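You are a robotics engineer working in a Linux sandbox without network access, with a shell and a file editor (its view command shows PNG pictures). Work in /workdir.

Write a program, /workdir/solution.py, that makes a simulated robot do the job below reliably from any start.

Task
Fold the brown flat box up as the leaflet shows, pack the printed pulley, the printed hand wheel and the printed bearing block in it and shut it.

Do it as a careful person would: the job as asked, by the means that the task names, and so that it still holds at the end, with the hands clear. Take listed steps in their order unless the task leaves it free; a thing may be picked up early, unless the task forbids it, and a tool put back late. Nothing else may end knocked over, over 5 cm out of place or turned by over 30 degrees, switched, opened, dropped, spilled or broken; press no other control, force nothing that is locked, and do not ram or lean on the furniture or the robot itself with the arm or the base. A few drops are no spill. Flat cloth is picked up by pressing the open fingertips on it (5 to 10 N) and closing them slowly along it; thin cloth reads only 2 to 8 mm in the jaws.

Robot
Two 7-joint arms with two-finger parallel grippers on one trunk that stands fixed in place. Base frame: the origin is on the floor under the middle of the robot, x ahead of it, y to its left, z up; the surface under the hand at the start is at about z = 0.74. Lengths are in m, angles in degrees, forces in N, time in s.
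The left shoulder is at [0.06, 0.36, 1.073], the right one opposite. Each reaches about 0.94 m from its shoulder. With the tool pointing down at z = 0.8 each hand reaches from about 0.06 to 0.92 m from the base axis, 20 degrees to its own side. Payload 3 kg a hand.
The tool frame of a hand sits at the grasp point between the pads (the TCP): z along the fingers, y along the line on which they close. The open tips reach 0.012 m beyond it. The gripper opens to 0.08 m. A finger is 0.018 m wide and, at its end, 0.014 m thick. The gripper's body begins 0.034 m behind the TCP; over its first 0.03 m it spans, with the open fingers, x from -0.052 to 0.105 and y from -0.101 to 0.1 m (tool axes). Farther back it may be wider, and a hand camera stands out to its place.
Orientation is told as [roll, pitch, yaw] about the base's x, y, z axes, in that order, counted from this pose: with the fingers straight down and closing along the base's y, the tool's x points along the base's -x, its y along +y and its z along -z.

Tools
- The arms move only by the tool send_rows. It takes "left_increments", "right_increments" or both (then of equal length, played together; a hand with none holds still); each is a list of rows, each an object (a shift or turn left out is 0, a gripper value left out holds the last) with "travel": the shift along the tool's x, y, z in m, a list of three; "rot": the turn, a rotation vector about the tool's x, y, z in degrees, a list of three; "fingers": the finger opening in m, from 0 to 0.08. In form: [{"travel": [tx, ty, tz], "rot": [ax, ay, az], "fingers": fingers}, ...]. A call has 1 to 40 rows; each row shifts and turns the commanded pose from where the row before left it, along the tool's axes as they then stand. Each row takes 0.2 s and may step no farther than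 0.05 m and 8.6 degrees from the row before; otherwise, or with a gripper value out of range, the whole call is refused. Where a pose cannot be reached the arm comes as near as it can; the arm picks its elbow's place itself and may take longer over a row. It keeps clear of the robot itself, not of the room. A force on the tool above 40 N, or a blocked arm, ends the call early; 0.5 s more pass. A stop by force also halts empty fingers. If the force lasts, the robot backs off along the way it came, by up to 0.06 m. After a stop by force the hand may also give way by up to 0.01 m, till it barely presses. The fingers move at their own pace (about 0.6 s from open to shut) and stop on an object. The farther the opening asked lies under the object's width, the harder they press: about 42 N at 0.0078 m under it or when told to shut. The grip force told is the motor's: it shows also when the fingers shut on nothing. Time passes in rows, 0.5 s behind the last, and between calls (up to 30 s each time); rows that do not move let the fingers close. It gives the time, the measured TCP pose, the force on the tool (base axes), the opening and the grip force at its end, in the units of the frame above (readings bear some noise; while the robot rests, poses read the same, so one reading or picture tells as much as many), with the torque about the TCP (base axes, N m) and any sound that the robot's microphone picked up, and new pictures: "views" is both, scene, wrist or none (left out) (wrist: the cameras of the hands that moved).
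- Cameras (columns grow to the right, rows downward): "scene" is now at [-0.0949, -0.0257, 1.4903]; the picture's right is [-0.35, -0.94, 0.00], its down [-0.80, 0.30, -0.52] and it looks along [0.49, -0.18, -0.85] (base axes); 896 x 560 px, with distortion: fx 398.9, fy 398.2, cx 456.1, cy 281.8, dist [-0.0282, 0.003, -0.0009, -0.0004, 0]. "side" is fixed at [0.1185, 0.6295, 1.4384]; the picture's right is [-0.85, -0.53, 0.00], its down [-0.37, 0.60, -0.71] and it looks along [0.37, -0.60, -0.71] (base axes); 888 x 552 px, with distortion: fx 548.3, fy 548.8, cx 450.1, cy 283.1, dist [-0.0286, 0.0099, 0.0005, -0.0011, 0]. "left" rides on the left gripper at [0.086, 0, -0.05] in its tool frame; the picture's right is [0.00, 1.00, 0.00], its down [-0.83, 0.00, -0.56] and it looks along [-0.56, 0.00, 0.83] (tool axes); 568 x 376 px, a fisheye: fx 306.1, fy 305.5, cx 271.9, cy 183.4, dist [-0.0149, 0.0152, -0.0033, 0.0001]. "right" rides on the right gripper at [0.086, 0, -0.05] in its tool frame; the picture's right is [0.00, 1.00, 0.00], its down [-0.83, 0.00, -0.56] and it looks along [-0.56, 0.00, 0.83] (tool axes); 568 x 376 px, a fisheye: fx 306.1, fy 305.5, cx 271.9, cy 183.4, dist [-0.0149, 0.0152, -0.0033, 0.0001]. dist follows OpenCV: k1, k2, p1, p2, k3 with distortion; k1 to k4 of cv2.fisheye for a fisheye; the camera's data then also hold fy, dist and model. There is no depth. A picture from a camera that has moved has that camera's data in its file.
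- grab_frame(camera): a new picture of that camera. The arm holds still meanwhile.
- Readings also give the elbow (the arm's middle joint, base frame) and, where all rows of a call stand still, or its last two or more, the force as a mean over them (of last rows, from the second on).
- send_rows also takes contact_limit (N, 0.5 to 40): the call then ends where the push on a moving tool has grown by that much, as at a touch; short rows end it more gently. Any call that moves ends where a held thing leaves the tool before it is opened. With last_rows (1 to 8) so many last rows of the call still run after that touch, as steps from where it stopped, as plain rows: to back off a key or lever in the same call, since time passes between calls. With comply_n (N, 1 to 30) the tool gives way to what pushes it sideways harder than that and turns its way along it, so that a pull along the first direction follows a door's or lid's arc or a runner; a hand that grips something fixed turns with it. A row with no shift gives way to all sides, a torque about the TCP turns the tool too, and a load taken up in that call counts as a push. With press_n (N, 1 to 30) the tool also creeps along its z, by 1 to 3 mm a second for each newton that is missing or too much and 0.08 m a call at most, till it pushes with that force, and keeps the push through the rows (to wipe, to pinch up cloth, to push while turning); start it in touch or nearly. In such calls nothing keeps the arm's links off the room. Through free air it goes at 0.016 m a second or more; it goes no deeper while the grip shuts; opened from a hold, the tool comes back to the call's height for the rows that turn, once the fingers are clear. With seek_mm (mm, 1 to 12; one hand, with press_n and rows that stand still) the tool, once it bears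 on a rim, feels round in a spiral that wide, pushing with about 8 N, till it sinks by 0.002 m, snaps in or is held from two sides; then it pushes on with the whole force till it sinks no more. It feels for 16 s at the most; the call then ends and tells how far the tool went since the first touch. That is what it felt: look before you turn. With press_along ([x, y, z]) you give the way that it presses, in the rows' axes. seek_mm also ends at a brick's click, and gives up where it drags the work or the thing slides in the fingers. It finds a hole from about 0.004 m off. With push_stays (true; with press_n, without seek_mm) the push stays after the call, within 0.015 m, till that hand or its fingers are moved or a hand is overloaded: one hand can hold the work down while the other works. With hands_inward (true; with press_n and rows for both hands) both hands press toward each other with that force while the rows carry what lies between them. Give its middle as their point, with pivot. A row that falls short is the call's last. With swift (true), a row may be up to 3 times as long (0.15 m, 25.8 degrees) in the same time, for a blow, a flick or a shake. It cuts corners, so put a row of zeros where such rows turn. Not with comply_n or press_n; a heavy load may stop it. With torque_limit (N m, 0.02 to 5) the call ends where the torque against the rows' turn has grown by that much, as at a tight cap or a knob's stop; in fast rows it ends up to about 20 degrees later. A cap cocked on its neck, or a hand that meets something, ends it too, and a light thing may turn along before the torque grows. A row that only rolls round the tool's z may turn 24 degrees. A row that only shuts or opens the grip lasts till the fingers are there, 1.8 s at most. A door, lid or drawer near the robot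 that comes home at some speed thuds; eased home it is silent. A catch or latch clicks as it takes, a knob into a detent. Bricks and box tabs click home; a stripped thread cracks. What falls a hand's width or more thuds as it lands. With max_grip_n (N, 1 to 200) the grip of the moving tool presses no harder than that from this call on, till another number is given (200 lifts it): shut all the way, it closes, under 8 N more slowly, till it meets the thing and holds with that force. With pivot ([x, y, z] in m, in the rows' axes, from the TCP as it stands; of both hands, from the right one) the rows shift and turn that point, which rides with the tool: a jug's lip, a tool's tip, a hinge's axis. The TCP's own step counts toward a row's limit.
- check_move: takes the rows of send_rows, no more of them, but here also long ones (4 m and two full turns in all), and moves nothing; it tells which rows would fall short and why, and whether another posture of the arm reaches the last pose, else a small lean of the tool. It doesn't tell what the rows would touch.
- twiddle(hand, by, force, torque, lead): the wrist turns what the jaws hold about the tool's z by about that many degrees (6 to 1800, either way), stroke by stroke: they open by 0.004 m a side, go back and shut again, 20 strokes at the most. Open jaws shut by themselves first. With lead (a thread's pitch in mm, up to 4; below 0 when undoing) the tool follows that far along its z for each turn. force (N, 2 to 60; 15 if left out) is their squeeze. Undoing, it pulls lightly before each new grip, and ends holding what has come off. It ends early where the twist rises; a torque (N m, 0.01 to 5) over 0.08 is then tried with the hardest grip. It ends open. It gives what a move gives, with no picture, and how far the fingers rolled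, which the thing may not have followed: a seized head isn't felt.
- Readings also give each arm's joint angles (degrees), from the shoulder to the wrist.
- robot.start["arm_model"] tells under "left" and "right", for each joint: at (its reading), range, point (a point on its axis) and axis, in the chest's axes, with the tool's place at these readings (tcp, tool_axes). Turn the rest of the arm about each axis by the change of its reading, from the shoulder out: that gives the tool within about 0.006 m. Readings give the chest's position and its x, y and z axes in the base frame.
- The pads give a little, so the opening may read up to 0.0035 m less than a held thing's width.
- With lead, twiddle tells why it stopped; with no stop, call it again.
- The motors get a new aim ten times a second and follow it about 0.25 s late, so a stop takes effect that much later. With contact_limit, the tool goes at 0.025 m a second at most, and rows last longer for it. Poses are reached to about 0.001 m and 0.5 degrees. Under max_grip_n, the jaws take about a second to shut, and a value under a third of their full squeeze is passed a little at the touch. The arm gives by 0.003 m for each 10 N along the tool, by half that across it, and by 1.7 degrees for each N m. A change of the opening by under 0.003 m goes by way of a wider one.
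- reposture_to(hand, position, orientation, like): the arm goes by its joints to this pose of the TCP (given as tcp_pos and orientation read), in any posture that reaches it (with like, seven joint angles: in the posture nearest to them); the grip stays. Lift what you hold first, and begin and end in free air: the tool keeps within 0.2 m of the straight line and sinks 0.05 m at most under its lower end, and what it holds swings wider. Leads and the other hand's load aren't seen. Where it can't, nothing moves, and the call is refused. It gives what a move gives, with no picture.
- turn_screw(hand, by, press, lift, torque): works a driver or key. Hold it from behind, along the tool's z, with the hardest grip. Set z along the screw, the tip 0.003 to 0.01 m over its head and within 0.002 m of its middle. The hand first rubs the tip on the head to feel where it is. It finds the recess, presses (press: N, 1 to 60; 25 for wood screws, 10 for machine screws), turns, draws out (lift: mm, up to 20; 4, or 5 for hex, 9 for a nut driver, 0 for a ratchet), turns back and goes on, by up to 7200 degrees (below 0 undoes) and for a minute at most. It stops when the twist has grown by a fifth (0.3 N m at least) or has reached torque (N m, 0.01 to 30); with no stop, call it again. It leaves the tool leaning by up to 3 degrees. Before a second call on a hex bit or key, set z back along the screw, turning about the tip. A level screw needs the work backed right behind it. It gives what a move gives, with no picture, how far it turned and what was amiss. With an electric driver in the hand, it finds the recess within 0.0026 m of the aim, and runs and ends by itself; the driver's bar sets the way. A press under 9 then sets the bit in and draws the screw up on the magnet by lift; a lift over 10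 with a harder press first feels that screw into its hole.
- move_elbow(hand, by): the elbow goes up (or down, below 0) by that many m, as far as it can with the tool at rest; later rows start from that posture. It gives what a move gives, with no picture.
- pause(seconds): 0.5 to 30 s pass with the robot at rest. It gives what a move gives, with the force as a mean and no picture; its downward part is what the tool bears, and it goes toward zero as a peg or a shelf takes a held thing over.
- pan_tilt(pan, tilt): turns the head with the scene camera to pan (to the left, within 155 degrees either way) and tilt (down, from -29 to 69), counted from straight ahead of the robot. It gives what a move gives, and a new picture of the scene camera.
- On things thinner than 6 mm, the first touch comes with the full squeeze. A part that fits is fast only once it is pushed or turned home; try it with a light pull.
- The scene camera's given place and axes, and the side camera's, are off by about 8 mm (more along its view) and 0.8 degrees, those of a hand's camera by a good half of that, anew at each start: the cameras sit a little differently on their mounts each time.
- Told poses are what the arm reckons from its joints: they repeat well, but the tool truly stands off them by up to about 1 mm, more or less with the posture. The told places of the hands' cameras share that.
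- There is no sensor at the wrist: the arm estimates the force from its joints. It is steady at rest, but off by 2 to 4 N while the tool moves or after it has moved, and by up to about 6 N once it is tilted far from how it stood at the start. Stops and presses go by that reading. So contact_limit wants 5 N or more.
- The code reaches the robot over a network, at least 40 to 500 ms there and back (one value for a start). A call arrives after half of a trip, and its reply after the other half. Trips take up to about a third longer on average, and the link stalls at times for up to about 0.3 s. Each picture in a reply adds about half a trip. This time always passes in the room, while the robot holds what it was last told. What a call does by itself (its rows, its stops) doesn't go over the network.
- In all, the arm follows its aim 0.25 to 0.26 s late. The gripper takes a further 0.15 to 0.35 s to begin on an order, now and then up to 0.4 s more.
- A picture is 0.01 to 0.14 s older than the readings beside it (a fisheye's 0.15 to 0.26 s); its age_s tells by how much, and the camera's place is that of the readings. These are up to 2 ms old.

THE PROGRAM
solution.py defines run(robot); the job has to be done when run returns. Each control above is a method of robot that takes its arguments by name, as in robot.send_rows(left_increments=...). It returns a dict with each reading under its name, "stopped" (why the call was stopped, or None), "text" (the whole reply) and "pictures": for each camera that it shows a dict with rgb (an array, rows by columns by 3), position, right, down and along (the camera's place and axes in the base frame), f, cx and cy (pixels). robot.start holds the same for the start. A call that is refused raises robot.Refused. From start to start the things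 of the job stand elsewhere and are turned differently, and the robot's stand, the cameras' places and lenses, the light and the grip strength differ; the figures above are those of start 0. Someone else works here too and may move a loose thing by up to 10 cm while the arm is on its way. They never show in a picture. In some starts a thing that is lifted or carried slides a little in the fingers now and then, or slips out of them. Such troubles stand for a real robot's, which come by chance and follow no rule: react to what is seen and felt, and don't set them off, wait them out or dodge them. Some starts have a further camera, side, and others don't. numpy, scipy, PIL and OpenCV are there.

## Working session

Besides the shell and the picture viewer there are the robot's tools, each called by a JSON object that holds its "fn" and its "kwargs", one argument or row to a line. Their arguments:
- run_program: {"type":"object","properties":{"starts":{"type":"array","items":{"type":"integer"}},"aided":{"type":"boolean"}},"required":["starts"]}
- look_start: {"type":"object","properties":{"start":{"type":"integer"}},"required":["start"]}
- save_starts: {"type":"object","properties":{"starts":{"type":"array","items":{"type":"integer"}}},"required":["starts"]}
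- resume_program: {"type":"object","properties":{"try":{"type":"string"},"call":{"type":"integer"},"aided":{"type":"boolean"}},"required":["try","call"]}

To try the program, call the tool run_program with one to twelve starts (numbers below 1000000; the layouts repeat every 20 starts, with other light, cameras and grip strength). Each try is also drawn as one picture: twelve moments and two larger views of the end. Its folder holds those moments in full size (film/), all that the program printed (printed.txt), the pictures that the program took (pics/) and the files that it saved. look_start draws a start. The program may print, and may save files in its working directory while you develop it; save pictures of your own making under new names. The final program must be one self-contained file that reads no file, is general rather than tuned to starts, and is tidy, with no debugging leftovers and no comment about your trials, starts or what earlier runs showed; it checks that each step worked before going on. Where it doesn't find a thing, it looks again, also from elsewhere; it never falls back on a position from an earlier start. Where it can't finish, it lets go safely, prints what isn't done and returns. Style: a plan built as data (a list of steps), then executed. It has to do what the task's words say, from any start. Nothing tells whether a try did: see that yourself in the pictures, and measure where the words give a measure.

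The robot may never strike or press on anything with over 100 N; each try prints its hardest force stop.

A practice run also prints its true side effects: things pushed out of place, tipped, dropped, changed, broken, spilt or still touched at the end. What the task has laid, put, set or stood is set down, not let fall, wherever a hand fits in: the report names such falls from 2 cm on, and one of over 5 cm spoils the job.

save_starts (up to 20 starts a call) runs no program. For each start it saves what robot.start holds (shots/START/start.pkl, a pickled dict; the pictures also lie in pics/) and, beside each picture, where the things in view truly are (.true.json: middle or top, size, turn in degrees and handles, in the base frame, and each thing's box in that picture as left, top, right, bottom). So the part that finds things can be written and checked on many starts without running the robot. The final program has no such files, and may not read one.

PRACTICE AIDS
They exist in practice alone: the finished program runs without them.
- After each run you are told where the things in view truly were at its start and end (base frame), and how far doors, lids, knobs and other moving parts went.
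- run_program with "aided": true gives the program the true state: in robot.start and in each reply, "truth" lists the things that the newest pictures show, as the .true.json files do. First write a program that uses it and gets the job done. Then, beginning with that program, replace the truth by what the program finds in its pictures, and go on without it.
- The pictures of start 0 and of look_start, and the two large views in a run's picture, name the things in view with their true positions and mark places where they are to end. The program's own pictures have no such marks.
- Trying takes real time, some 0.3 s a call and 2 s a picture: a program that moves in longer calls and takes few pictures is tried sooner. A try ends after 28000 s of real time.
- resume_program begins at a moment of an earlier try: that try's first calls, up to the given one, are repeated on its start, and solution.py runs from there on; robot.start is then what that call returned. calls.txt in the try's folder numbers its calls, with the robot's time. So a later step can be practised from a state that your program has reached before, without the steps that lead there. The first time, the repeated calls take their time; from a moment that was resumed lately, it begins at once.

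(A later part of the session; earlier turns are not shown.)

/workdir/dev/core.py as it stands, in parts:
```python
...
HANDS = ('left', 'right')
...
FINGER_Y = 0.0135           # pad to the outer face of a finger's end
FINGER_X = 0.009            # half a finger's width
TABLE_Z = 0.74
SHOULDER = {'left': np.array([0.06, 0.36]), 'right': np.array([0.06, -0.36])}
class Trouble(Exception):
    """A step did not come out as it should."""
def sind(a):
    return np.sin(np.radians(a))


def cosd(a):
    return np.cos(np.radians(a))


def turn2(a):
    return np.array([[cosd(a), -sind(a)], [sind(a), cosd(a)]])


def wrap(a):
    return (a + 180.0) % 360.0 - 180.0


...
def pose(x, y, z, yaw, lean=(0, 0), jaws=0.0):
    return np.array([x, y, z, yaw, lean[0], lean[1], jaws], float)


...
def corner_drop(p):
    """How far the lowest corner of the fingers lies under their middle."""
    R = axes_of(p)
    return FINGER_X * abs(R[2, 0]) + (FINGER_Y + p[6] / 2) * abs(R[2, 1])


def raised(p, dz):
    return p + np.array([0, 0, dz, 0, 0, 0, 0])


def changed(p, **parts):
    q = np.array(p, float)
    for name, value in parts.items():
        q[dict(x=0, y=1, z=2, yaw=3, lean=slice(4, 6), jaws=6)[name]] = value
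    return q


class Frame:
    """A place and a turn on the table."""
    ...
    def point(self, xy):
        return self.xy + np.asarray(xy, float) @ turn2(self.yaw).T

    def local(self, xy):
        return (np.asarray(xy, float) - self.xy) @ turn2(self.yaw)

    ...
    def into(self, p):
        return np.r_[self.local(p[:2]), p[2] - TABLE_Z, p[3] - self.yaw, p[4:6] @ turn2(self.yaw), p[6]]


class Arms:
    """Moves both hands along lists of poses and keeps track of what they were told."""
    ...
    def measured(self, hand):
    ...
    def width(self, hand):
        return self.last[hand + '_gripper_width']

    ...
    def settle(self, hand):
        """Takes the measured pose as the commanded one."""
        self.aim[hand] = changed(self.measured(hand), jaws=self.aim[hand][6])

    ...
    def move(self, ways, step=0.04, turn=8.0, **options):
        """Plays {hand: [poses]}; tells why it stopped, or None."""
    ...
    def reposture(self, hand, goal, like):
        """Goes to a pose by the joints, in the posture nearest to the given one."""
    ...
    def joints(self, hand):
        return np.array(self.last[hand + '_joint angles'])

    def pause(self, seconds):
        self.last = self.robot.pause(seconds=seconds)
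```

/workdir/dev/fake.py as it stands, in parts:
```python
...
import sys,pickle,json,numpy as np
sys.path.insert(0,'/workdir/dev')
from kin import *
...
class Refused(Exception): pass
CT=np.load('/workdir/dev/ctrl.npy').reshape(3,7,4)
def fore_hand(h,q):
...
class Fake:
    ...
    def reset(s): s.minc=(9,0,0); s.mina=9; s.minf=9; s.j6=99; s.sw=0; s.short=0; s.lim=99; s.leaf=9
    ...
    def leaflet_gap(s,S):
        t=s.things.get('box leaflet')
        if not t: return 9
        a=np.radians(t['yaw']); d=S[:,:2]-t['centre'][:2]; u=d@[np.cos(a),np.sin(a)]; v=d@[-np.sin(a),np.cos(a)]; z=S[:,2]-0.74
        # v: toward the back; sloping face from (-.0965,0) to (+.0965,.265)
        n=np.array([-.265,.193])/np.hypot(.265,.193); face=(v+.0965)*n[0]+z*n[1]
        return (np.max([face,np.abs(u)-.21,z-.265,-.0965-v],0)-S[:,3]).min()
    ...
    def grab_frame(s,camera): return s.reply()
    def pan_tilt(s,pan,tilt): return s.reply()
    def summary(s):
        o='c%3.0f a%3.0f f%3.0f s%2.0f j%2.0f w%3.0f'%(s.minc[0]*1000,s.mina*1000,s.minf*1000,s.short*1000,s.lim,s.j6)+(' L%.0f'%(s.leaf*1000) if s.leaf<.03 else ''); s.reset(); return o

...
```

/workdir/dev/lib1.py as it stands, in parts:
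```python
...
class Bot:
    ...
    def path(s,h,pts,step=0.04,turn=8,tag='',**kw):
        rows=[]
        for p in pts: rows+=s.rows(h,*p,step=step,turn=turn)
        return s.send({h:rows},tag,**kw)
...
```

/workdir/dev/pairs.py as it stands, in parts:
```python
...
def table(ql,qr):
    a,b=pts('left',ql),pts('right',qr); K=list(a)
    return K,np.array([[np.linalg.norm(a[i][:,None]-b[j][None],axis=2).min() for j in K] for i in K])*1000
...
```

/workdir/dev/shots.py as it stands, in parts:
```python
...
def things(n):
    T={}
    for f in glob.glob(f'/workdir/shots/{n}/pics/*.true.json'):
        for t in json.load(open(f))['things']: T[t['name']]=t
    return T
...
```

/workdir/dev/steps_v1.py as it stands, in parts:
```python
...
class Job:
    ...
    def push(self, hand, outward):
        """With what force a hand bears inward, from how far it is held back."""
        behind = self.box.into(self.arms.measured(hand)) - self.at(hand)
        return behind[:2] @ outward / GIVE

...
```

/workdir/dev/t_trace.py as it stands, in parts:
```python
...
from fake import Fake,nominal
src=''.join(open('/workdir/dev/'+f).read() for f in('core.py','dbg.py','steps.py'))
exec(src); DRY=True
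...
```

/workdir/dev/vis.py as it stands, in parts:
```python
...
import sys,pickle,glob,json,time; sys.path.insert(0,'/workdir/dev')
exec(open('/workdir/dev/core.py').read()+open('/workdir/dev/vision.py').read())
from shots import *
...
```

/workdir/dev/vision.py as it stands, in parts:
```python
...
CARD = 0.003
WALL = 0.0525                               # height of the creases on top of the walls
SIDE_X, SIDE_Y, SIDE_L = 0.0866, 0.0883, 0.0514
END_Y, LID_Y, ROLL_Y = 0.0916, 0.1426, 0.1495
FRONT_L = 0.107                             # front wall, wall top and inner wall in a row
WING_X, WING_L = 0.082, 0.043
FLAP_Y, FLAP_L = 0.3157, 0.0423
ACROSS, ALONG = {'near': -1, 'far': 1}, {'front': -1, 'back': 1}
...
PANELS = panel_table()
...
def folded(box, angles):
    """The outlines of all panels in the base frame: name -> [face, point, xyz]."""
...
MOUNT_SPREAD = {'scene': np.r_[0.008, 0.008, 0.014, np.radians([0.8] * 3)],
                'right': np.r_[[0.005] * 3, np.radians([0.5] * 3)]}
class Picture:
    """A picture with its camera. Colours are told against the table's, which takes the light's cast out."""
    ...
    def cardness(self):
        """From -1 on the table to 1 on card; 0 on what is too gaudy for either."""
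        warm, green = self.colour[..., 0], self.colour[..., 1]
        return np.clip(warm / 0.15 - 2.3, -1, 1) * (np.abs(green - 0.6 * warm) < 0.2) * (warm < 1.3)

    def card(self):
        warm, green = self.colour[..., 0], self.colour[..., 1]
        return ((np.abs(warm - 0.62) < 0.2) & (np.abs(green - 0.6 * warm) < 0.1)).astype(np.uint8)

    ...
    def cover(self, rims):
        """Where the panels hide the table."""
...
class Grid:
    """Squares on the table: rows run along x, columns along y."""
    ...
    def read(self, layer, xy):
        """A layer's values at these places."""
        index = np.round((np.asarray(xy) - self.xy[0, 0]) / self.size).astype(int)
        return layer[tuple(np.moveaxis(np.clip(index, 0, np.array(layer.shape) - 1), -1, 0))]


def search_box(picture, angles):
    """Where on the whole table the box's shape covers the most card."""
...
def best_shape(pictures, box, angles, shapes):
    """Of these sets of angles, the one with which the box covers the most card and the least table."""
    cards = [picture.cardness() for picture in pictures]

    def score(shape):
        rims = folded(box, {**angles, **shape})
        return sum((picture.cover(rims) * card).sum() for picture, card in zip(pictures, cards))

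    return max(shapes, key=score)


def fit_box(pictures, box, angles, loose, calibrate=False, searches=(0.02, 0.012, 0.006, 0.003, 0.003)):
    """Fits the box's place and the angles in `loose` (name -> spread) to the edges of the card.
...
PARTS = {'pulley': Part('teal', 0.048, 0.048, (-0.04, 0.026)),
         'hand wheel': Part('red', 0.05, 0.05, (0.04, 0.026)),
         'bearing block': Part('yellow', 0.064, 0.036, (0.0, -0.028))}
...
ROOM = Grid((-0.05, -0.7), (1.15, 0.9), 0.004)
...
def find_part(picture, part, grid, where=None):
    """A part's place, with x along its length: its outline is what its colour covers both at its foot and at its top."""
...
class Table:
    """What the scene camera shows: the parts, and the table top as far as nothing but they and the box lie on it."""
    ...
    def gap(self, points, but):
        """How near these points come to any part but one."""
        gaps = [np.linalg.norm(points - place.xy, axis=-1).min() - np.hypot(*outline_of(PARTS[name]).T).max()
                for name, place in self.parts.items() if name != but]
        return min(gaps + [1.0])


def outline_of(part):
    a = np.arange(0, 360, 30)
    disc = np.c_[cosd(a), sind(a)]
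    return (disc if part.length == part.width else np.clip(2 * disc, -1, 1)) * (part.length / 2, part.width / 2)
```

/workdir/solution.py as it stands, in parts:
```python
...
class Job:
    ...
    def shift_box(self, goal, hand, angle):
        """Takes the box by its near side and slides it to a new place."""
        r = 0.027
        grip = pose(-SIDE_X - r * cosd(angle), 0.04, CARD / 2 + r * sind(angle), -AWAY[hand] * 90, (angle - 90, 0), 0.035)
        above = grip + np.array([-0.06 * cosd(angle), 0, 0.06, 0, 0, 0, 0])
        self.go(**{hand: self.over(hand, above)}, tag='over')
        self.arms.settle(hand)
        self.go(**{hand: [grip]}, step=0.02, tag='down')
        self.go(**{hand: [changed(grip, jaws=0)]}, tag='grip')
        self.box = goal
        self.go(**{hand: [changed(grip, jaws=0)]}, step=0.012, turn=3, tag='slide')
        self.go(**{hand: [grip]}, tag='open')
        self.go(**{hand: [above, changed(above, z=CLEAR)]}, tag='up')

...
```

View /tmp/m.png

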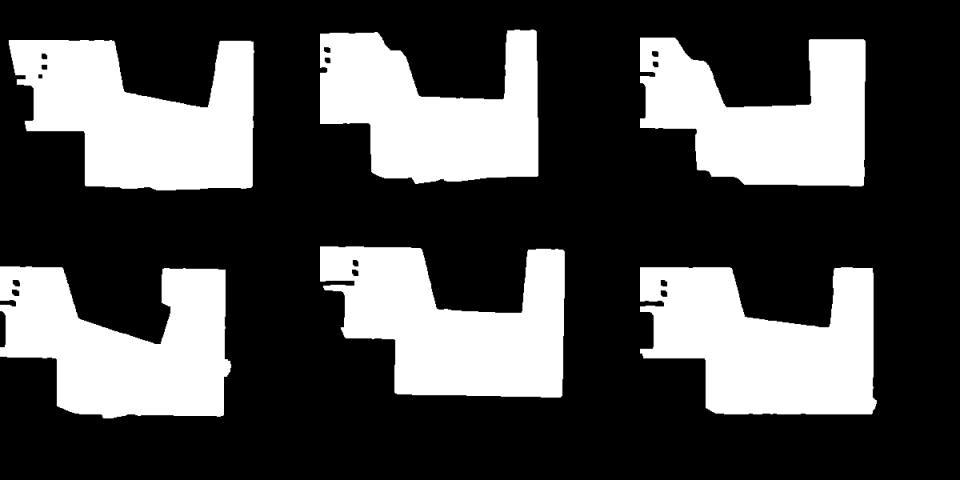

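```bash
cd /workdir; cat > dev/steps.py <<'E'


# ---------------------------------------------------------------- the hands, in the box's frame

CLEAR = 0.13                # finger ends at this height pass over the walls
REST = {'left': pose(0.55, 0.5, 0.96, -90), 'right': pose(0.55, -0.3, 0.96, 90)}
POSTURE = {'left': [-16, 1, 0, 133, 0, 46, -106], 'right': [7, -1, 0, 136, 0, 45, -83]}
AWAY = {'left': 1, 'right': -1}
OTHER = {'left': 'right', 'right': 'left'}


class Panel:
    """A flat panel as one finger works on it: `crease` is the point of its crease in line with the finger."""

    def __init__(self, crease, outward, length, yaw, face=FINGER_Y):
        self.crease, self.outward = np.array(crease, float), np.array(outward, float)
        self.length, self.yaw, self.face = length, yaw, face

    def finger(self, out, up, lean=(0, 0)):
        """The hand with its foremost lower edge so far out from the crease and so high."""
        p = pose(*(self.crease + self.outward * (out + self.face)), up, self.yaw, lean)
        return raised(p, corner_drop(p))


class Hands:
    """Moves and touches that the steps are made of."""

    def __init__(self, robot):
        self.robot, self.arms, self.box = robot, Arms(robot), Frame(0, 0, 0)

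    def at(self, hand):
        return self.box.into(self.arms.aim[hand])

    def reached(self, hand):
        return self.box.into(self.arms.measured(hand))

    def felt(self, hand):
        force = self.arms.force(hand)
        return np.r_[force[:2] @ turn2(self.box.yaw), force[2]]

    def go(self, step=0.04, turn=8.0, options=None, **ways):
        """Moves hands along poses; tells whether a touch that was asked for ended the move."""
        ways, options = {hand: [self.box.out(p) for p in poses] for hand, poses in ways.items()}, options or {}
        stopped = self.arms.move(ways, step, turn, **options)
        for _ in range(3):
            if stopped and 'left the tool' in stopped:
                stopped = self.arms.move({hand: poses[-1:] for hand, poses in ways.items()}, step, turn, **options)
        if 'out of reach' in self.arms.last['text'] or stopped and ('contact_limit' not in options or '40 N' in stopped):
            raise Trouble(f'a move was cut short: {stopped or "out of reach"}')
        return bool(stopped)

    def over(self, hand, goal, height=CLEAR):
        """The way up, across and down to a pose."""
        now, top = self.at(hand), max(height, goal[2])
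        return [changed(now, z=max(now[2], top)), changed(goal, z=top), goal]

    def easy_yaw(self, hand, yaw):
        """Of a yaw and its opposite, the one nearer to the middle of the wrist's range, as the arm stands."""
        middle = self.at(hand)[3] - AWAY[hand] * (self.arms.joints(hand)[6] + 45)
        return middle + (yaw - middle + 90) % 180 - 90

    def rest(self, *hands):
        """Takes hands up and out of the way, and their arms back to the usual posture."""
        ways = {hand: [changed(self.at(hand), z=max(CLEAR, self.at(hand)[2])), self.box.into(REST[hand])]
                for hand in hands if np.abs(self.arms.aim[hand] - REST[hand]).max() > 1e-6}
        if ways:
            self.go(**ways)
        for hand in ways:
            if np.abs(self.arms.joints(hand) - POSTURE[hand]).max() > 12:
                self.arms.reposture(hand, REST[hand], POSTURE[hand])

    def let_go(self):
        """Sets down what a hand carries, opens what grips, and draws both hands up."""
        for hand in HANDS:
            self.arms.settle(hand)
            gripping = self.arms.width(hand) - self.at(hand)[6] > 0.0012
            if gripping and self.arms.width(hand) > 0.03:
                self.arms.move({hand: [self.box.out(changed(self.at(hand), z=0.009))]}, contact_limit=7)
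            if gripping:
                self.arms.move({hand: [changed(self.arms.aim[hand], jaws=min(0.08, self.arms.width(hand) + 0.045))]},
                               max_grip_n=200)
        for hand in HANDS:
            self.arms.move({hand: [raised(self.arms.aim[hand], np.clip(0.2 - self.at(hand)[2], 0.01, 0.13))]}, step=0.015)

    def loaded(self, hand, p, force):
        """Where to aim so that the hand stands at p while this force acts on it."""
        R = turn2(self.box.yaw)
        give = self.arms.give(hand, np.r_[R @ force[:2], force[2]])
        return p - np.r_[give[:2] @ R, give[2], 0, 0, 0, 0]

    def pin(self, hand, spot, drag=(0, 0), newtons=26):
        """Presses the card on the table and keeps on pressing; drags on it against the other hand's push."""
        want = np.r_[-np.array(drag, float), newtons]
        self.arms.settle(hand)
        self.go(**{hand: [changed(spot, z=CARD + corner_drop(spot) + 0.002)]}, step=0.02)
        idle, touch = self.felt(hand), changed(spot, z=CARD + 0.5 * corner_drop(spot))
        way = [touch, self.loaded(hand, touch, 0.8 * want)]
        for _ in range(4):
            self.go(**{hand: way}, step=0.004)
            lack = want - (self.felt(hand) - idle)
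            if np.abs(lack).max() < 3:
                return
            way = [self.loaded(hand, way[-1], np.clip(lack, -9, 9))]
        if abs(lack[2]) > 7:
            raise Trouble('the card could not be held down')

    def feel_floor(self, hand, panel):
        """A height just clear of the table, from a light touch on the flat panel."""
        spot = panel.finger(panel.length - 0.012, 0)
        self.go(**{hand: [changed(spot, z=CARD + 0.003)]}, step=0.015)
        self.arms.settle(hand)
        for depth in (0.0015, 0.003, 0.0045):
            self.go(**{hand: [changed(spot, z=CARD - depth)]}, step=0.0015)
            top = self.reached(hand)[2]
            if top - (CARD - depth) > 0.0012:
                self.go(**{hand: [changed(spot, z=0.008)]})
                return top - CARD + 0.0005
        raise Trouble('no card under the fingers')

    def feel_rim(self, hand, panel, floor):
        """Comes down beside a panel and in until it touches; tells how far out its rim is."""
        outside = panel.length + 0.005
        self.go(**{hand: [panel.finger(outside, np.clip(self.at(hand)[2], 0.008, 0.04)), panel.finger(outside, floor + 0.0015)]},
                step=0.015)
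        self.arms.settle(hand)
        self.go(**{hand: [panel.finger(outside, floor)]}, step=0.001)
        idle = self.felt(hand)
        for out in panel.length - np.arange(0, 0.0121, 0.002):
            self.go(**{hand: [panel.finger(out, floor)]}, step=0.0015)
            lag = (self.reached(hand) - self.at(hand))[:2] @ panel.outward
            if lag / 0.0004 + (self.felt(hand) - idle)[:2] @ panel.outward > 5.5:
                return out + lag
        raise Trouble('the rim of a panel was not felt')

    def bears(self, hand, outward):
        """Whether the hand is held back from moving inward."""
        lag = (self.reached(hand) - self.at(hand))[:2] @ outward
        return lag / 0.0004 + self.felt(hand)[:2] @ outward > 6

    def lift_panel(self, hand, panel, floor, top=34, bite=11, hold=0):
        """Lifts a flat panel by friction on its rim, so that it keeps a small angle; tells how far off its rim lay."""
        for _ in range(4):
            shift = self.feel_rim(hand, panel, floor) - panel.length
            way = []
            for a in np.linspace(0, top, 7):
                p = panel.finger(shift + panel.length * cosd(a), floor + panel.length * sind(a))
                way.append(self.loaded(hand, p, np.r_[panel.outward * bite, -0.25 * bite * (a > 0)]))
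            self.go(**{hand: way}, step=0.0025)
            held = self.bears(hand, panel.outward)
            if held and hold:
                self.arms.pause(hold)
            self.go(**{hand: [panel.finger(panel.length + 0.008, panel.length * sind(top))]}, step=0.015)
            if held:
                return shift
        raise Trouble('a panel could not be lifted')

    def sweep_panel(self, hand, panel, floor, top, reach, lean=(0, 0), start=10, hold=6):
        """Pushes a lifted panel over and holds it there until the crease has set."""
        L = panel.length
        shift = self.feel_rim(hand, panel, floor) - L * cosd(start) if start < 20 else 0
        if abs(shift) > 0.008:
            raise Trouble('a panel is not where it was')
        way = []
        for a in np.linspace(start, top, int((top - start) / 10) + 2):
            if a < 90:
                out, up = L * cosd(a) + CARD / 2 * sind(a), np.clip(L * sind(a) - 0.008, floor + 0.001, reach)
                if start >= 20:
                    up = min(up, np.interp(a, [55, 88], [0.012, reach]))
                force = np.r_[panel.outward * np.interp(a, [20, 60], [10, 6]), np.interp(a, [20, 70], [-2, 0])]
            else:
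                out, up = reach * cosd(a) + CARD / 2 * sind(a), CARD / 2 + reach * sind(a) - CARD / 2 * cosd(a)
                force = 0.2 / reach * np.r_[panel.outward * sind(a), -cosd(a)]
            p = panel.finger(shift + out, up, np.array(lean) * np.interp(out, [0.01, 0.035], [1, 0]))
            way.append((a, self.loaded(hand, p, force)))
        self.go(**{hand: [p for a, p in way]}, step=0.007)
        self.arms.pause(hold)
        self.go(**{hand: [p for a, p in way[::-1] if a >= 70] + [panel.finger(L + 0.008, reach + 0.005)]}, step=0.015)

    def start_panel(self, hand, panel, top, reach, lean=(0, 0), hold=2):
        """Folds a panel that lies flat."""
        self.go(**{hand: [panel.finger(panel.length + 0.006, 0.04)]})
        floor = self.feel_floor(hand, panel)
        self.lift_panel(hand, panel, floor)
        self.sweep_panel(hand, panel, floor, top, reach, lean, hold=hold)

    def finish_panel(self, hand, panel, top, reach, lean):
        """Folds on a panel that stands up a little."""
        self.go(**{hand: [panel.finger(panel.length + 0.008, 0.04), panel.finger(panel.length + 0.008, 0.01)]})
        self.sweep_panel(hand, panel, 0.004, top, reach, lean, start=25)


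# ---------------------------------------------------------------- looking

HEAD_AIMS = ((8, 52), (25, 45), (-15, 52))
VIEW_HEIGHT, VIEW_LEAN, VIEW_REACH = 0.18, 22, 0.68


class Eyes(Hands):
    """Keeps the box's place and the angles of its panels up to date."""

    def __init__(self, robot):
        super().__init__(robot)
        self.angles, self.mounts = {}, {camera: np.zeros(6) for camera in MOUNT_SPREAD}
        self.scene = self.table = None

    def picture(self, camera):
        around = (0.5, 0.1)
        if camera != 'scene':
            around = self.arms.aim[camera][:2]
            self.arms.pause(0.5)
        return Picture(camera, self.robot.grab_frame(camera=camera)['pictures'][camera], self.mounts, around)

    def view(self, target, yaw=0):
        """A picture from the right hand's camera, looking down on a place on the table from as near as it reaches."""
        ahead = turn2(yaw) @ (1, 0)
        tips = target + 0.027 * ahead
        wrist = tips + 0.11 * ahead - SHOULDER['right']
        back = wrist * min(0, VIEW_REACH / np.linalg.norm(wrist) - 1)
        goal = pose(*(tips + 0.45 * back), TABLE_Z + VIEW_HEIGHT, yaw, VIEW_LEAN * ahead + 110 * back, 0.08)
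        self.go(right=self.over('right', self.box.into(goal)))
        return self.picture('right')

    def expect_unmoved(self):
        """Raises if card shows anywhere that had none at the last look."""
        fresh = self.picture('scene').card() & ~cv2.dilate(self.scene.card(), np.ones((5, 5), np.uint8))
        if cv2.morphologyEx(fresh, cv2.MORPH_OPEN, np.ones((2, 2), np.uint8)).sum() > 120:
            raise Trouble('the box has been moved')

    def approach(self, **goals):
        """Brings hands over their work, and makes sure that the box is still under them."""
        self.go(**{hand: self.over(hand, goal) for hand, goal in goals.items()})
        self.expect_unmoved()

    def survey(self):
        """Finds the flat box, and corrects the cameras' mounts by its outline."""
        self.rest(*HANDS)
        for pan, tilt in HEAD_AIMS:
            self.arms.last = self.robot.pan_tilt(pan=pan, tilt=tilt)
            self.scene = self.picture('scene')
            box, _, share = fit_box([self.scene], search_box(self.scene, {}), {}, {}, True, (0.03, 0.02, 0.012, 0.006, 0.003))
            if share > 0.5:
                break
        else:
            raise Trouble('the flat box was not found')
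        pictures = [self.scene] + [self.view(box.point((0, 0.04)), yaw) for yaw in (180, 90, 0)]
        self.rest('right')
        self.expect_unmoved()
        self.box, _, share = fit_box(pictures, box, {}, {}, True)
        if share < 0.5:
            raise Trouble('the pictures of the box do not agree')
        self.table = Table(self.scene, self.box, {})

    def look(self, shapes=({},), at=0.0):
        """Looks at the box anew. `shapes` are the angles that the last step may have left, the likeliest first.

        The hand's camera takes a closer look at this place along the box, unless that is None."""
        self.rest(*HANDS)
        self.scene = self.picture('scene')
        pictures, box = [self.scene], self.box
        for searched in (False, True):
            shape = best_shape(pictures, box, self.angles, shapes)
            if searched:
                box = search_box(self.scene, {**self.angles, **shape})
            box, _, share = fit_box(pictures, box, {**self.angles, **shape}, {}, searches=(0.03, 0.02, 0.012, 0.006))
            if share > 0.5:
                break
        if at is not None:
            pictures.append(self.view(box.point((0, at))))
            self.rest('right')
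        shape = best_shape(pictures, box, self.angles, shapes)
        loose = {**{name: 3 for name, angle in self.angles.items() if angle}, **{name: 12 for name in shape}}
        box, angles, share = fit_box(pictures, box, {**self.angles, **shape}, loose, searches=(0.012, 0.006, 0.003, 0.003))
        if share < 0.5:
            raise Trouble('the box was not recognised')
        self.box, self.angles = box, angles
        self.table = Table(self.scene, box, angles)

    def stands(self, name, least):
        """Looks whether a panel stays folded up by this angle."""
        self.look([{name: a} for a in sorted(range(0, 111, 10), key=lambda a: abs(a - least - 10))],
                  at=np.mean(PANELS[name][3], axis=0)[1])
        return self.angles[name] >= least


# ---------------------------------------------------------------- the steps

# Where the box is best laid for a stretch of the work, between which bounds the arms can do that work, and which
# rectangles (x, y to x, y in the box's frame) want free table.
Stage = namedtuple('Stage', 'best low high room')
STAGES = {'walls': Stage((0.46, 0.12), (0.36, 0.02), (0.5, 0.28), [(-0.075, -0.15, 0.24, 0.2), (-0.075, -0.2, 0.09, 0.31)]),
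          'wings': Stage((0.47, -0.07), (0.36, -0.09), (0.49, 0.0), [(-0.075, 0.15, 0.23, 0.36), (-0.075, -0.13, 0.11, 0.15)]),
          'lid': Stage((0.47, -0.07), (0.42, -0.09), (0.49, 0.0), [(-0.075, -0.19, 0.14, 0.4)])}
LID_REACH = FLAP_Y - END_Y


class Job(Eyes):
    def place_for(self, stage):
        """The place with the most room, also between the front wall and the parts that still lie about."""
        best, low, high, room = STAGES[stage]
        room = [Grid(r[:2], r[2:], 0.005).xy for r in room]
        about = [place.xy for name, place in self.table.parts.items() if not self.holds(name)]

        def cost(xy):
            lack = sum(1 - ROOM.read(self.table.top, xy + points).mean() for points in room)
            crowding = sum(max(0, np.interp(abs(x), [0.05, 0.07, 0.115, 0.135, 0.17, 0.2], [0.27, 0.235, 0.235, 0.18, 0.18, -1]) + y)
                           for x, y in np.reshape(about, (-1, 2)) - xy)
            return 30 * lack + 10 * crowding + np.linalg.norm(xy - best)

        return Frame(*min(Grid(low, np.add(high, 0.001), 0.01).xy.reshape(-1, 2), key=cost), 0)

    def lies_at(self, goal):
        return np.linalg.norm(self.box.xy - goal.xy) < 0.02 and abs(wrap(self.box.yaw - goal.yaw)) < 7

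    def slide(self, stage):
        """Takes the box by its near side and slides it to its place, turning it where it is farthest from its neighbours."""
        goal, angle = self.place_for(stage), self.angles['near side']
        if self.lies_at(goal):
            return
        grip = pose(-SIDE_X - 0.032 * cosd(angle), -0.03, CARD / 2 + 0.032 * sind(angle), 90, (angle - 90, 0), 0.035)
        above = grip + np.array([-0.05 * cosd(angle), 0, 0.05, 0, 0, 0, 0])
        self.approach(right=above)
        self.go(right=[grip], step=0.02)
        self.grip_card('right', changed(grip, jaws=0))
        turning = min(self.box.xy[0], goal.xy[0]), max(self.box.xy[1], goal.xy[1])
        way = [Frame(*turning, self.box.yaw), Frame(*turning, goal.yaw), goal]
        self.go(right=[self.box.into(place.out(changed(grip, jaws=0))) for place in way], step=0.012, turn=3)
        self.box = goal
        self.go(right=[grip])
        self.go(right=[above])

    def in_place(self, stage):
        self.look()
        return self.lies_at(self.place_for(stage))

    def grip_card(self, hand, grip):
        self.go(**{hand: [grip]})
        if not 0.0015 < self.arms.width(hand) < 0.005:
            raise Trouble('the jaws did not close on the card')

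    def fold_side(self, where):
        sx, hand = ACROSS[where], {'near': 'right', 'far': 'left'}[where]
        s, holder = AWAY[hand], OTHER[hand]
        hold = pose(-sx * 0.025, -s * 0.045, 0.03, 0, (-sx * 12, -s * 18))
        middle, end = (Panel((sx * SIDE_X, s * y), (sx, 0), SIDE_L, -s * 90) for y in (0.018, 0.066))
        self.approach(**{holder: hold, hand: changed(middle.finger(SIDE_L + 0.006, 0.1), y=s * 0.05)})
        self.pin(holder, hold, (sx * 4, 0))
        if self.angles.get(where + ' side', 0) < 25:
            self.start_panel(hand, middle, 66, 0.036)
        self.finish_panel(hand, end, 137, 0.041, (0, s * 11))

    def fold_ear(self, where, end, top=152):
        """Takes an ear in the jaws and turns it about its crease."""
        sx, sy, side = ACROSS[where], ALONG[end], self.angles[where + ' side']
        hand = 'left' if (where, end) == ('far', 'back') else 'right'
        hold = pose(0, -0.17, 0.03, 90, jaws=0.07) if hand == 'left' else pose(0.04, 0.28, 0.03, -90, jaws=0.07)
        up, out = np.array([sx * cosd(side), 0, sind(side)]), np.array([sx * sind(side), 0, -cosd(side)])
        root = np.array([sx * SIDE_X, sy * SIDE_Y, CARD / 2]) + 0.03 * up
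        self.go(**{OTHER[hand]: self.over(OTHER[hand], hold),
                   hand: self.over(hand, pose(*root[:2], CLEAR, self.at(hand)[3], jaws=0.03))})
        first = self.easy_yaw(hand, 90 + sx * sy * top / 2) - sx * sy * top / 2

        def grip(a, jaws, lift=0.0):
            p = root + 0.045 * (np.array([0, sy * cosd(a), 0]) - out * sind(a)) + lift * up
            return pose(*p, first + sx * sy * a, (sx * (90 - side), 0), jaws)

        start = max(0, self.angles.get(f'{where} {end} ear', 0))
        self.approach(**{hand: grip(start, 0.03, 0.05)})
        self.pin(OTHER[hand], hold, newtons=24)
        self.arms.settle(hand)
        self.go(**{hand: [grip(start, 0.03)]}, step=0.02)
        self.grip_card(hand, grip(start, 0.001))
        self.go(**{hand: [grip(a, 0.001) for a in np.linspace(start, top, 20)[1:]]}, turn=8.2)
        self.arms.pause(5)
        self.go(**{hand: [grip(a, 0.001) for a in np.linspace(top, 92, 9)[1:]]})
        self.go(**{hand: [grip(92, 0.025)]})
        self.go(**{hand: [grip(92, 0.025, 0.055)]}, step=0.02)

    def fold_front(self):
        """Raises the front wall and rolls its inner half over the ears, down to the floor."""
        def roller(y, z, lean=0, jaws=0.0):
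            """The hand with the lower edge of its inner pad at y, z."""
            return pose(0, y - jaws / 2 * cosd(lean), z - jaws / 2 * sind(lean), 0, (0, -lean), jaws)

        def pusher(a):
            """The hand under the rim while the front wall rises to this angle."""
            r, lean = shift + np.interp(a, [0, 20, 45, 60, 100], [0.105, 0.101, 0.095, 0.092, 0.089]), np.interp(a, [30, 90], [0, 25])
            return roller(-END_Y - r * cosd(a) - FINGER_Y * cosd(lean), floor + r * sind(a) - FINGER_Y * sind(lean), lean, 0.024 * (a > 65))

        hold, front = pose(-0.035, 0.048, 0.03, -90, (12, 8)), Panel((0, -END_Y), (0, -1), FRONT_L, 0)
        self.approach(left=hold, right=front.finger(FRONT_L - 0.012, 0.06))
        self.pin('left', hold, (0, -3), 28)
        floor = self.feel_floor('right', front)
        shift = self.lift_panel('right', front, floor, top=30, bite=8, hold=3)
        self.go(right=[front.finger(FRONT_L + 0.005, 0.01), front.finger(FRONT_L + 0.005, floor + 0.0015)], step=0.015)
        self.arms.settle('right')
        self.go(right=[front.finger(FRONT_L + 0.004, floor), pusher(0)], step=0.0015)
        for angles in ((5, 10, 15, 20, 25, 30, 40, 50), (60, 70), (80, 90, 100)):
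            self.go(right=[pusher(a) for a in angles], step=0.005)
        self.go(right=[roller(y, z, 25, 0.024) for y, z in ((-0.077, 0.074), (-0.0705, 0.067), (-0.078, 0.062), (-0.076, 0.055),
                                                            (-0.0745, 0.049))], step=0.004)
        self.go(left=[changed(hold, z=0.02), changed(hold, y=0.062, z=0.07), changed(hold, y=0.1, z=CLEAR)], step=0.015)
        self.rest('left')
        for spot in ((-0.0625, 0.047, 25, 0.036), (-0.06, 0.038, 12, 0.036), (-0.0586, 0.026, 0, 0.036), (-0.067, 0.017, 0, 0.027),
                     (-0.0726, 0.012, 0, 0.022), (-0.0895, 0.012, 0, 0)):
            self.go(right=[roller(*spot)], step=0.004)
        pinch = self.at('right')
        self.go(right=[pinch], options={'max_grip_n': 6})
        if not 0.007 < self.arms.width('right') < 0.012:
            raise Trouble('the front wall is not doubled between the jaws')
        self.go(right=[changed(pinch, z=0.002)], step=0.002)
        self.go(right=[pinch], step=0.004)
        self.go(right=[changed(pinch, jaws=0.05)], options={'max_grip_n': 200})
        self.go(right=[changed(pinch, z=0.1, jaws=0.05)], step=0.02)
        self.latch_front()

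    def latch_front(self):
        """Presses on the wall's top, so that its tabs click into the floor."""
        top = pose(0, -0.088, 0.1, 90)
        self.go(right=[top, changed(top, z=0.06)], step=0.02)
        self.go(right=[changed(top, z=0.045)], step=0.002)
        self.arms.pause(2)
        self.go(right=[changed(top, z=0.07)], step=0.01)

    def front_locked(self):
        rolled = [{'front': f, 'top': t, 'inner': i} for t, i in ((90, 90), (50, 40), (0, 0)) for f in range(90, -1, -10)]
        self.look(rolled, at=-0.07)
        return self.angles['front'] > 82 and self.angles['top'] + self.angles['inner'] > 160 and self.arms.clicks >= 2

    def holds(self, name, gap=-0.02):
        """Whether a part lies in the box, this far from its walls."""
        place = self.table.parts.get(name)
        return bool(place) and (np.abs(self.box.local(place.point(outline_of(PARTS[name])))) < (0.085 - gap, 0.084 - gap)).all()

    def locate(self, name):
        """A part's place: from the scene camera or else from the hand's, which looks round the box for it."""
        if name in self.table.parts:
            return self.table.parts[name]
        for spot in ((0, 0), (0.12, -0.25), (-0.06, -0.25), (0.2, 0), (0, 0.25)):
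            target = self.box.point(spot)
            place = find_part(self.view(target), PARTS[name], Grid(target - 0.25, target + 0.25, 0.002))
            if place:
                return place
        raise Trouble(f'the {name} was not found')

    def grip_for(self, name, place):
        """A grip across a part with room for the fingers, as near as may be to the way that it is set down."""
        part, inside = PARTS[name], np.abs(self.box.local(place.xy)).max() < SIDE_X
        jaws = min(0.08, part.width + (0.014 if inside else 0.028))
        fingers = np.array([(x, s * y) for x in (-FINGER_X, FINGER_X) for y in (jaws / 2, jaws / 2 + FINGER_Y) for s in (-1, 1)])

        def merit(yaw):
            points = Frame(*place.xy, self.box.yaw + yaw).point(fingers)
            walls = (np.abs(self.box.local(points)) - (0.087, 0.089)).max(axis=1) * (-1 if inside else 1)
            room = min(self.table.gap(points, name), walls.min() - 0.004, 0.012)
            return room + 0.01 * ROOM.read(self.table.top, points).mean() - 0.00005 * abs(yaw)

        yaws = range(-60, 121, 15) if part.length == part.width else [(place.yaw - self.box.yaw + 60) % 180 - 60]
        return pose(*self.box.local(place.xy), 0.009 + CARD * inside, max(yaws, key=merit), jaws=jaws)

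    def spot_for(self, name):
        """A part's own place in the box, or the nearest one that is free for it and the fingers."""
        part = PARTS[name]
        points = np.vstack([outline_of(part), [(x, s * (part.width / 2 + 0.02)) for x in (-FINGER_X, FINGER_X) for s in (-1, 1)]])

        def merit(xy):
            room = min(self.table.gap(self.box.point(xy + points), name), 0.08 - np.abs(xy + points).max(), 0.004)
            return room - 0.02 * np.linalg.norm(xy - part.place)

        return max(Grid((-0.05, -0.05), (0.051, 0.051), 0.004).xy.reshape(-1, 2), key=merit)

    def pack(self, name):
        part, place = PARTS[name], self.locate(name)
        for _ in range(4):
            grip = self.grip_for(name, place)
            self.go(right=self.over('right', changed(grip, z=0.062), 0.1))
            seen = find_part(self.picture('right'), part, Grid(place.xy - 0.15, place.xy + 0.15, 0.001))
            if not seen:
                raise Trouble(f'the {name} is gone from under the hand')
            moved, place = np.linalg.norm(seen.xy - place.xy), seen
            if moved < 0.015:
                break
        else:
            raise Trouble(f'the {name} does not lie still')
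        grip = self.grip_for(name, place)
        self.go(right=[changed(grip, z=0.062), changed(grip, z=0.032)], step=0.02)
        if self.go(right=[grip], step=0.005, options={'contact_limit': 8}):
            raise Trouble(f'the fingers met something beside the {name}')
        down = pose(*self.spot_for(name), 0.0115, 0)
        for way in ([changed(grip, jaws=0)], self.over('right', changed(down, z=0.07), 0.078), [changed(down, z=0.036)]):
            self.go(right=way, step=0.025)
            if abs(self.arms.width('right') - part.width) > 0.008:
                raise Trouble(f'the {name} is not in the jaws')
        self.go(right=[down], step=0.004, options={'contact_limit': 7})
        opened = changed(self.at('right'), jaws=self.arms.width('right') + 0.012)
        self.go(right=[opened])
        self.go(right=[changed(opened, z=0.09)], step=0.025)

    def packed(self, name):
        self.look(at=None)
        if self.holds(name):
            place = find_part(self.view(self.box.xy), PARTS[name], Grid(self.box.xy - 0.12, self.box.xy + 0.12, 0.001))
            self.table.parts[name] = place or self.table.parts[name]
        return self.holds(name, 0.005)

    def fold_far_wing(self):
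        hold, wing = pose(-0.018, 0.205, 0.03, 90, (-18, -8)), Panel((WING_X, 0.276), (1, 0), WING_L, -90)
        self.approach(right=hold, left=changed(wing.finger(WING_L + 0.006, 0.1), y=0.33))
        self.pin('right', hold, (5, 0))
        if self.angles.get('far wing', 0) < 25:
            self.start_panel('left', wing, 156, 0.034, (0, 14), hold=6)
        else:
            self.finish_panel('left', wing, 160, 0.034, (0, 14))

    def fold_near_wing(self):
        near, wide = pose(0.014, 0.285, 0.03, 0, (14, 18)), pose(0.03, 0.302, 0.03, 0, (14, 18))
        wing, flat = Panel((-WING_X, 0.212), (-1, 0), WING_L, 90), self.angles.get('near wing', 0) < 25
        self.approach(left=near if flat else wide, right=changed(wing.finger(WING_L + 0.006, 0.1), y=0.18))
        if flat:
            self.pin('left', near, (-5, 0))
            self.start_panel('right', wing, 68, 0.03)
            self.go(left=[changed(near, z=0.015), changed(wide, z=0.015)], step=0.015)
        self.pin('left', wide, (-3, 0), 28)
        self.finish_panel('right', wing, 162, 0.035, (0, -18))

    def fold_flap(self):
        """Folds the flap only so far that it keeps some spring, with which it holds the lid shut."""
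        hold = pose(0.025, 0.207, 0.03, 90, (0, -5))
        lifted, pushed = Panel((-0.028, FLAP_Y), (0, 1), FLAP_L, 0), Panel((0, FLAP_Y), (0, 1), FLAP_L, -90, FINGER_X)
        flat = self.angles.get('flap', 0) < 25
        start = (lifted if flat else pushed).finger(FLAP_L + 0.008, 0.06)
        self.approach(right=hold, left=start)
        self.pin('right', hold, (0, 4))
        if flat:
            floor = self.feel_floor('left', lifted)
            self.lift_panel('left', lifted, floor)
            self.go(left=[changed(start, y=start[1] + 0.02, z=0.1), pushed.finger(FLAP_L + 0.02, 0.1), pushed.finger(FLAP_L + 0.008, 0.03)])
            self.sweep_panel('left', pushed, floor + 0.001, 114, 0.032, (0, 20))
        else:
            self.finish_panel('left', pushed, 116, 0.032, (0, 20))

    def shut(self):
        self.raise_lid()
        self.lean_lid()
        self.tuck_flap()

    def raise_lid(self):
        """With the box held down by its front wall, takes the flap and swings the back wall up until it keeps an angle."""
        def grip(a, jaws, up=0.022):
            lean = 90 - self.angles['flap'] - 0.72 * a
            return pose(0, END_Y + LID_REACH * cosd(a) + up * sind(lean), CARD / 2 + LID_REACH * sind(a) + up * cosd(lean), 0,
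                        (0, lean), jaws)

        hold = pose(0, -0.081, WALL + 0.003, 90, (0, -35))
        hold = raised(hold, 0.5 * corner_drop(hold))
        self.approach(right=raised(hold, 0.02), left=grip(0, 0.036, 0.065))
        self.arms.settle('right')
        self.go(right=[hold, self.loaded('right', hold, np.array([0, 0, 14]))], step=0.004)
        self.arms.settle('left')
        self.go(left=[grip(0, 0.036)], step=0.02)
        self.grip_card('left', grip(0, 0))
        self.go(left=[grip(a, 0) for a in np.linspace(0, 72, 13)[1:]], step=0.015)
        self.arms.pause(3)
        self.go(left=[grip(a, 0) for a in np.linspace(72, 26, 5)[1:]], step=0.025)
        self.go(left=[grip(26, 0.036)])
        self.go(left=[grip(26, 0.036, 0.065)])

    def lean_lid(self):
        """Pushes the lid from behind until the back wall stands and the lid leans over the box."""
        def pusher(y, z, lean, jaws):
            """The hand with the lower outer edge of its foremost finger at y, z."""
            span = FINGER_Y + jaws / 2
            return pose(0, y + span * cosd(lean), z - span * sind(lean), 0, (0, lean), jaws)

        def swing(a, jaws):
            return pusher(END_Y + LID_REACH * cosd(a), LID_REACH * sind(a) - np.interp(a, [50, 90], [0.008, 0.03]),
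                          np.interp(a, [40, 90], [32, 42]), jaws)

        behind = pusher(END_Y + LID_REACH + 0.01, 0.06, 32, 0)
        self.go(left=[changed(behind, z=self.at('left')[2]), behind])
        self.go(left=[swing(a, 0) for a in (18, 24, 30, 36, 43, 50, 60)], step=0.012)
        self.go(left=[swing(60, jaws) for jaws in np.arange(0.01, 0.081, 0.01)] + [swing(a, 0.08) for a in (70, 80, 90)], step=0.012)
        self.go(left=[pusher(END_Y - r * cosd(a) + CARD / 2 * sind(a), WALL + r * sind(a) + CARD / 2 * cosd(a), 44, 0.08)
                      for a, r in ((80, 0.13), (70, 0.115), (60, 0.1), (50, 0.09), (45, 0.085))], step=0.008)
        self.go(left=[astride(40)], step=0.005)

    def tuck_flap(self):
        """Lowers the lid while the other hand pushes the flap in behind the front wall."""
        def tucker(y, z=0.065):
            return pose(0, y - FINGER_X * cosd(18), z - FINGER_X * sind(18), 90, (0, -18))

        def lower(angles, newtons):
            self.go(left=[self.loaded('left', astride(a), np.array([0, 0.5, newtons])) for a in angles], step=0.003, turn=1.2)

        now = self.at('right')
        self.go(right=[raised(now, 0.012), changed(now, y=-0.15, z=0.07), tucker(-0.135, 0.04)], step=0.02)
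        self.arms.settle('right')
        lower((30, 24, 19), 3)
        self.go(right=[tucker(-0.115, 0.04), tucker(-END_Y - CARD / 2, 0.04)], step=0.004)
        self.go(right=[tucker(-0.108, 0.04), tucker(-0.112), tucker(-0.078)], step=0.004)
        lower((16, 12), 5)
        self.go(right=[tucker(-0.12)], step=0.01)
        lower((8, 4, 0, -2), 6)
        self.arms.pause(6)
        self.go(left=[raised(self.at('left'), 0.012)], step=0.002)
        self.go(left=[raised(self.at('left'), 0.08)], step=0.015)

    def is_shut(self):
        self.look([{'back': 90, 'lid': a, 'flap': 90} for a in (90, 85, 80, 70, 60, 45, 30, 15)]
                  + [{'back': b, 'lid': a} for b in range(80, -1, -10) for a in (60, 45, 30, 15, 0)], at=None)
        return self.angles['back'] > 80 and self.angles['back'] + self.angles['lid'] > 176


def astride(a, low=0.04):
    """The open hand with one finger behind the back wall and the other on the lid, which stands open by this angle."""
    back = np.array([END_Y + CARD / 2, low])
    hinge = np.array([END_Y + CARD / 2 * sind(a), WALL + CARD / 2 * cosd(a)])
    along = np.array([-cosd(a), sind(a)])
    ahead = (back - hinge) @ along
    front = hinge + along * (ahead + np.sqrt(0.08 ** 2 - (back - hinge) @ (back - hinge) + ahead ** 2))
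    return pose(0, *(back + front) / 2, 0, (0, np.degrees(np.arctan2(front[1] - back[1], back[0] - front[0]))), 0.08)
E
cat > dev/plan.py <<'E'


# ---------------------------------------------------------------- the plan

# A step's action and its check are each a method of the job, followed by its arguments.
Step = namedtuple('Step', 'name action check')
PLAN = [
    Step('find the flat box', (Job.survey,), (Job.found,)),
    Step('fold the near side up', (Job.fold_side, 'near'), (Job.stands, 'near side', 73)),
    Step('make room for the walls', (Job.slide, 'walls'), (Job.in_place, 'walls')),
    Step('fold the far side up', (Job.fold_side, 'far'), (Job.stands, 'far side', 73)),
    *[Step(f'fold the {where} {end} ear in', (Job.fold_ear, where, end), (Job.stands, f'{where} {end} ear', 72))
      for end in ALONG for where in ACROSS],
    Step('roll the front wall over and lock it', (Job.fold_front,), (Job.front_locked,)),
    *[Step(f'pack the {name}', (Job.pack, name), (Job.packed, name)) for name in PARTS],
    Step('make room for the wings', (Job.slide, 'wings'), (Job.in_place, 'wings')),
    Step('fold the far wing in', (Job.fold_far_wing,), (Job.stands, 'far wing', 83)),
    Step('fold the near wing in', (Job.fold_near_wing,), (Job.stands, 'near wing', 83)),
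    Step('make room for the lid', (Job.slide, 'lid'), (Job.in_place, 'lid')),
    Step('fold the flap in', (Job.fold_flap,), (Job.stands, 'flap', 52)),
    Step('raise the back wall and shut the lid', (Job.shut,), (Job.is_shut,)),
]
ATTEMPTS = 4


def attempt(job, step, task):
    """Runs a step's action or check; after a trouble the hands let go."""
    method, *arguments = task
    try:
        return method(job, *arguments)
    except (Trouble, job.robot.Refused) as trouble:
        print(f'{step.name}: {trouble}')
        job.let_go()


def run(robot):
    job = Job(robot)
    for number, step in enumerate(PLAN):
        for _ in range(ATTEMPTS):
            attempt(job, step, step.action)
            if attempt(job, step, step.check):
                break
        else:
            job.let_go()
            print('Not done:', '; '.join(left.name for left in PLAN[number:]))
            return
    print('The box is folded, packed and shut.')
E
python3 - <<'E'
s=open('/workdir/dev/steps.py').read()
s=s.replace('''    def look(self, shapes''','''    def found(self):
        return self.table is not None

    def look(self, shapes''')
open('/workdir/dev/steps.py','w').write(s)
s=open('/workdir/dev/vision.py').read()
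s=s.replace('''    """Of these sets of angles, the one with which the box covers the most card and the least table."""
    cards = [picture.cardness() for picture in pictures]

    def score(shape):
        rims = folded(box, {**angles, **shape})
        return sum((picture.cover(rims) * card).sum() for picture, card in zip(pictures, cards))

    return max(shapes, key=score)''','''    """Of these sets of angles, the one with which the box covers the most card and the least table; in doubt the first."""
    cards = [picture.cardness() for picture in pictures]

    def score(rank):
        rims = folded(box, {**angles, **shapes[rank]})
        return sum((picture.cover(rims) * card).sum() for picture, card in zip(pictures, cards)) - 5 * rank

    return shapes[max(range(len(shapes)), key=score)]''')
open('/workdir/dev/vision.py','w').write(s)
E
cat > dev/dry.py <<'E'
"""dry-run helpers: exec this file. job(x,y,yaw,start) -> (fake, job) with touch and vision stubbed"""
import sys,os; sys.path.insert(0,'/workdir/dev'); os.chdir('/tmp')
from fake import Fake
exec(''.join(open('/workdir/dev/'+f).read() for f in('core.py','vision.py','steps.py','plan.py')))
class DryJob(Job):
    def pin(s,hand,spot,drag=(0,0),newtons=26): s.go(**{hand:[changed(spot,z=CARD+.5*corner_drop(spot))]})
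    def feel_floor(s,hand,panel): s.go(**{hand:[panel.finger(panel.length-.012,.003)]}); return .0005
    def feel_rim(s,hand,panel,floor): s.go(**{hand:[panel.finger(panel.length+.005,.01),panel.finger(panel.length,floor)]}); return panel.length
    def bears(s,*a): return True
    def picture(s,camera): return None
    def expect_unmoved(s): pass
    def grip_card(s,hand,grip): s.go(**{hand:[grip]})
    def go(s,step=.04,turn=8.,options=None,**w):
        r=Job.go(s,max(step,.015),max(turn,5),options,**w)
        if TRACE: f=s.robot; mc=f.minc; print('%-16s'%(sys._getframe(1).f_code.co_name+':%d'%sys._getframe(1).f_lineno),f.summary(),mc[1:3],*[h[0]+str(s.arms.joints(h).round().astype(int)) for h in w])
        return r
TRACE=False
def job(x,y,yaw=0,n=2,leaflet=False):
    f=Fake(n)
    if not leaflet: f.things.pop('box leaflet',None)
    j=DryJob(f); j.box=Frame(x,y,yaw); j.angles={'flap':64}
    for h in HANDS: j.arms.reposture(h,REST[h],POSTURE[h]); j.arms.aim[h]=REST[h].copy(); f.f[h]=0
    f.reset(); return f,j
def test(x,y,cmds,yaw=0,n=2,leaflet=False):
    o=[]
    for c in cmds:
        f,j=job(x,y,yaw,n,leaflet); j.angles={'near side':81,'far side':81}
        if 'shut' in c: j.angles['flap']=64
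        if 'side' in c: j.angles={}
        if 'front()' in c: w=j.arms.width; j.arms.width=lambda h:.009 if abs(j.at(h)[2]-.012)<1e-4 else w(h)
        exec(c,globals(),{'j':j}); j.rest(*HANDS); o.append(f.summary())
    return '|'.join(o)
E
cat > /tmp/d1.py <<'E'
exec(open('/workdir/dev/dry.py').read())
for x,y in ((.36,.02),(.36,.14),(.36,.27),(.42,.02),(.42,.27),(.46,.12),(.46,.2),(.46,.27),(.5,.02),(.5,.27)):
    print(x,y,test(x,y,["j.fold_side('far')","j.fold_ear('near','front')","j.fold_ear('far','front')"]))
    print('        ',test(x,y,["j.fold_ear('near','back')","j.fold_ear('far','back')","j.fold_front()"]),flush=True)
E
time python3 /tmp/d1.py
```

```text
0.36 0.02 c 24 a 74 f 53 s 6 j 0 w-33|c204 a204 f156 s 5 j 0 w -7|c192 a192 f172 s 0 j 8 w  0
         c 25 a 50 f-31 s 0 j 8 w  0|c 91 a 91 f 81 s 0 j12 w  3|c 38 a 38 f 55 s 0 j 9 w-12
0.36 0.14 c 23 a 74 f 40 s 0 j18 w-15|c198 a198 f104 s 0 j 8 w -0|c192 a192 f131 s 0 j 8 w -0
         c 14 a 14 f-58 s 0 j 8 w -0|c 91 a 91 f 71 s 0 j19 w 12|c 38 a 38 f 23 s 0 j 5 w -8
0.36 0.27 c 23 a 67 f 24 s 0 j15 w -0|c128 a128 f 89 s 0 j16 w  5|c181 a181 f117 s 0 j 8 w  5
         c -5 a -5 f-53 s 0 j16 w  5|c 91 a 91 f 48 s 0 j16 w 20|c 38 a 38 f -8 s 0 j 3 w  0
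0.42 0.02 c 24 a 74 f 44 s 0 j 8 w-25|c204 a204 f143 s 0 j 6 w  6|c192 a192 f171 s 0 j19 w  6
         c 25 a 43 f-38 s 0 j19 w  6|c 91 a 91 f 76 s 0 j21 w  8|c 38 a 38 f 58 s 0 j18 w -3
0.42 0.27 c 23 a 64 f 22 s 0 j25 w  2|c169 a169 f 89 s 0 j26 w 10|c180 a180 f 94 s 0 j16 w 10
         c -2 a -2 f-51 s 0 j16 w 10|c 91 a 91 f 44 s 0 j27 w 26|c 38 a 38 f  8 s 0 j13 w  5
0.46 0.12 c 23 a 74 f 40 s 0 j23 w-10|c204 a204 f110 s 0 j25 w 10|c192 a192 f140 s 0 j25 w 10
         c 19 a 19 f-57 s 0 j25 w 10|c 91 a 91 f 66 s 0 j34 w 17|c 38 a 38 f 44 s 0 j23 w  3
0.46 0.2 c 23 a 71 f 29 s 0 j30 w -3|c186 a186 f 95 s 0 j28 w 11|c192 a192 f115 s 0 j23 w 11
         c  7 a  7 f-57 s 0 j28 w 11|c 91 a 91 f 53 s 0 j35 w 23|c 38 a 38 f 28 s 0 j21 w  5
0.46 0.27 c 23 a 63 f 21 s 0 j32 w  5|c173 a173 f 89 s 0 j32 w 14|c185 a185 f 99 s 0 j16 w 14
         c -0 a -0 f-51 s16 j 6 w 14|c 91 a 91 f 43 s 0 j34 w 29|c 38 a 38 f 14 s 0 j20 w 10
0.5 0.02 c 23 a 74 f 43 s 0 j20 w-13|c204 a204 f134 s 0 j17 w  5|c188 a188 f165 s 0 j33 w 15
         c 25 a 38 f-43 s 0 j26 w 15|c 91 a 91 f 71 s 0 j34 w 15|c 38 a 38 f 60 s 0 j31 w  8
0.5 0.27 c 23 a 62 f 21 s 0 j36 w  8|c176 a176 f 90 s 0 j36 w 18|c188 a188 f102 s 0 j16 w 18
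         c  3 a  3 f-48 s197 j 0 w 18|c 91 a 91 f 41 s 0 j38 w 32|c 38 a 38 f 17 s 0 j28 w 14
real	0m15.482s
user	0m15.402s
sys	0m0.149s
```

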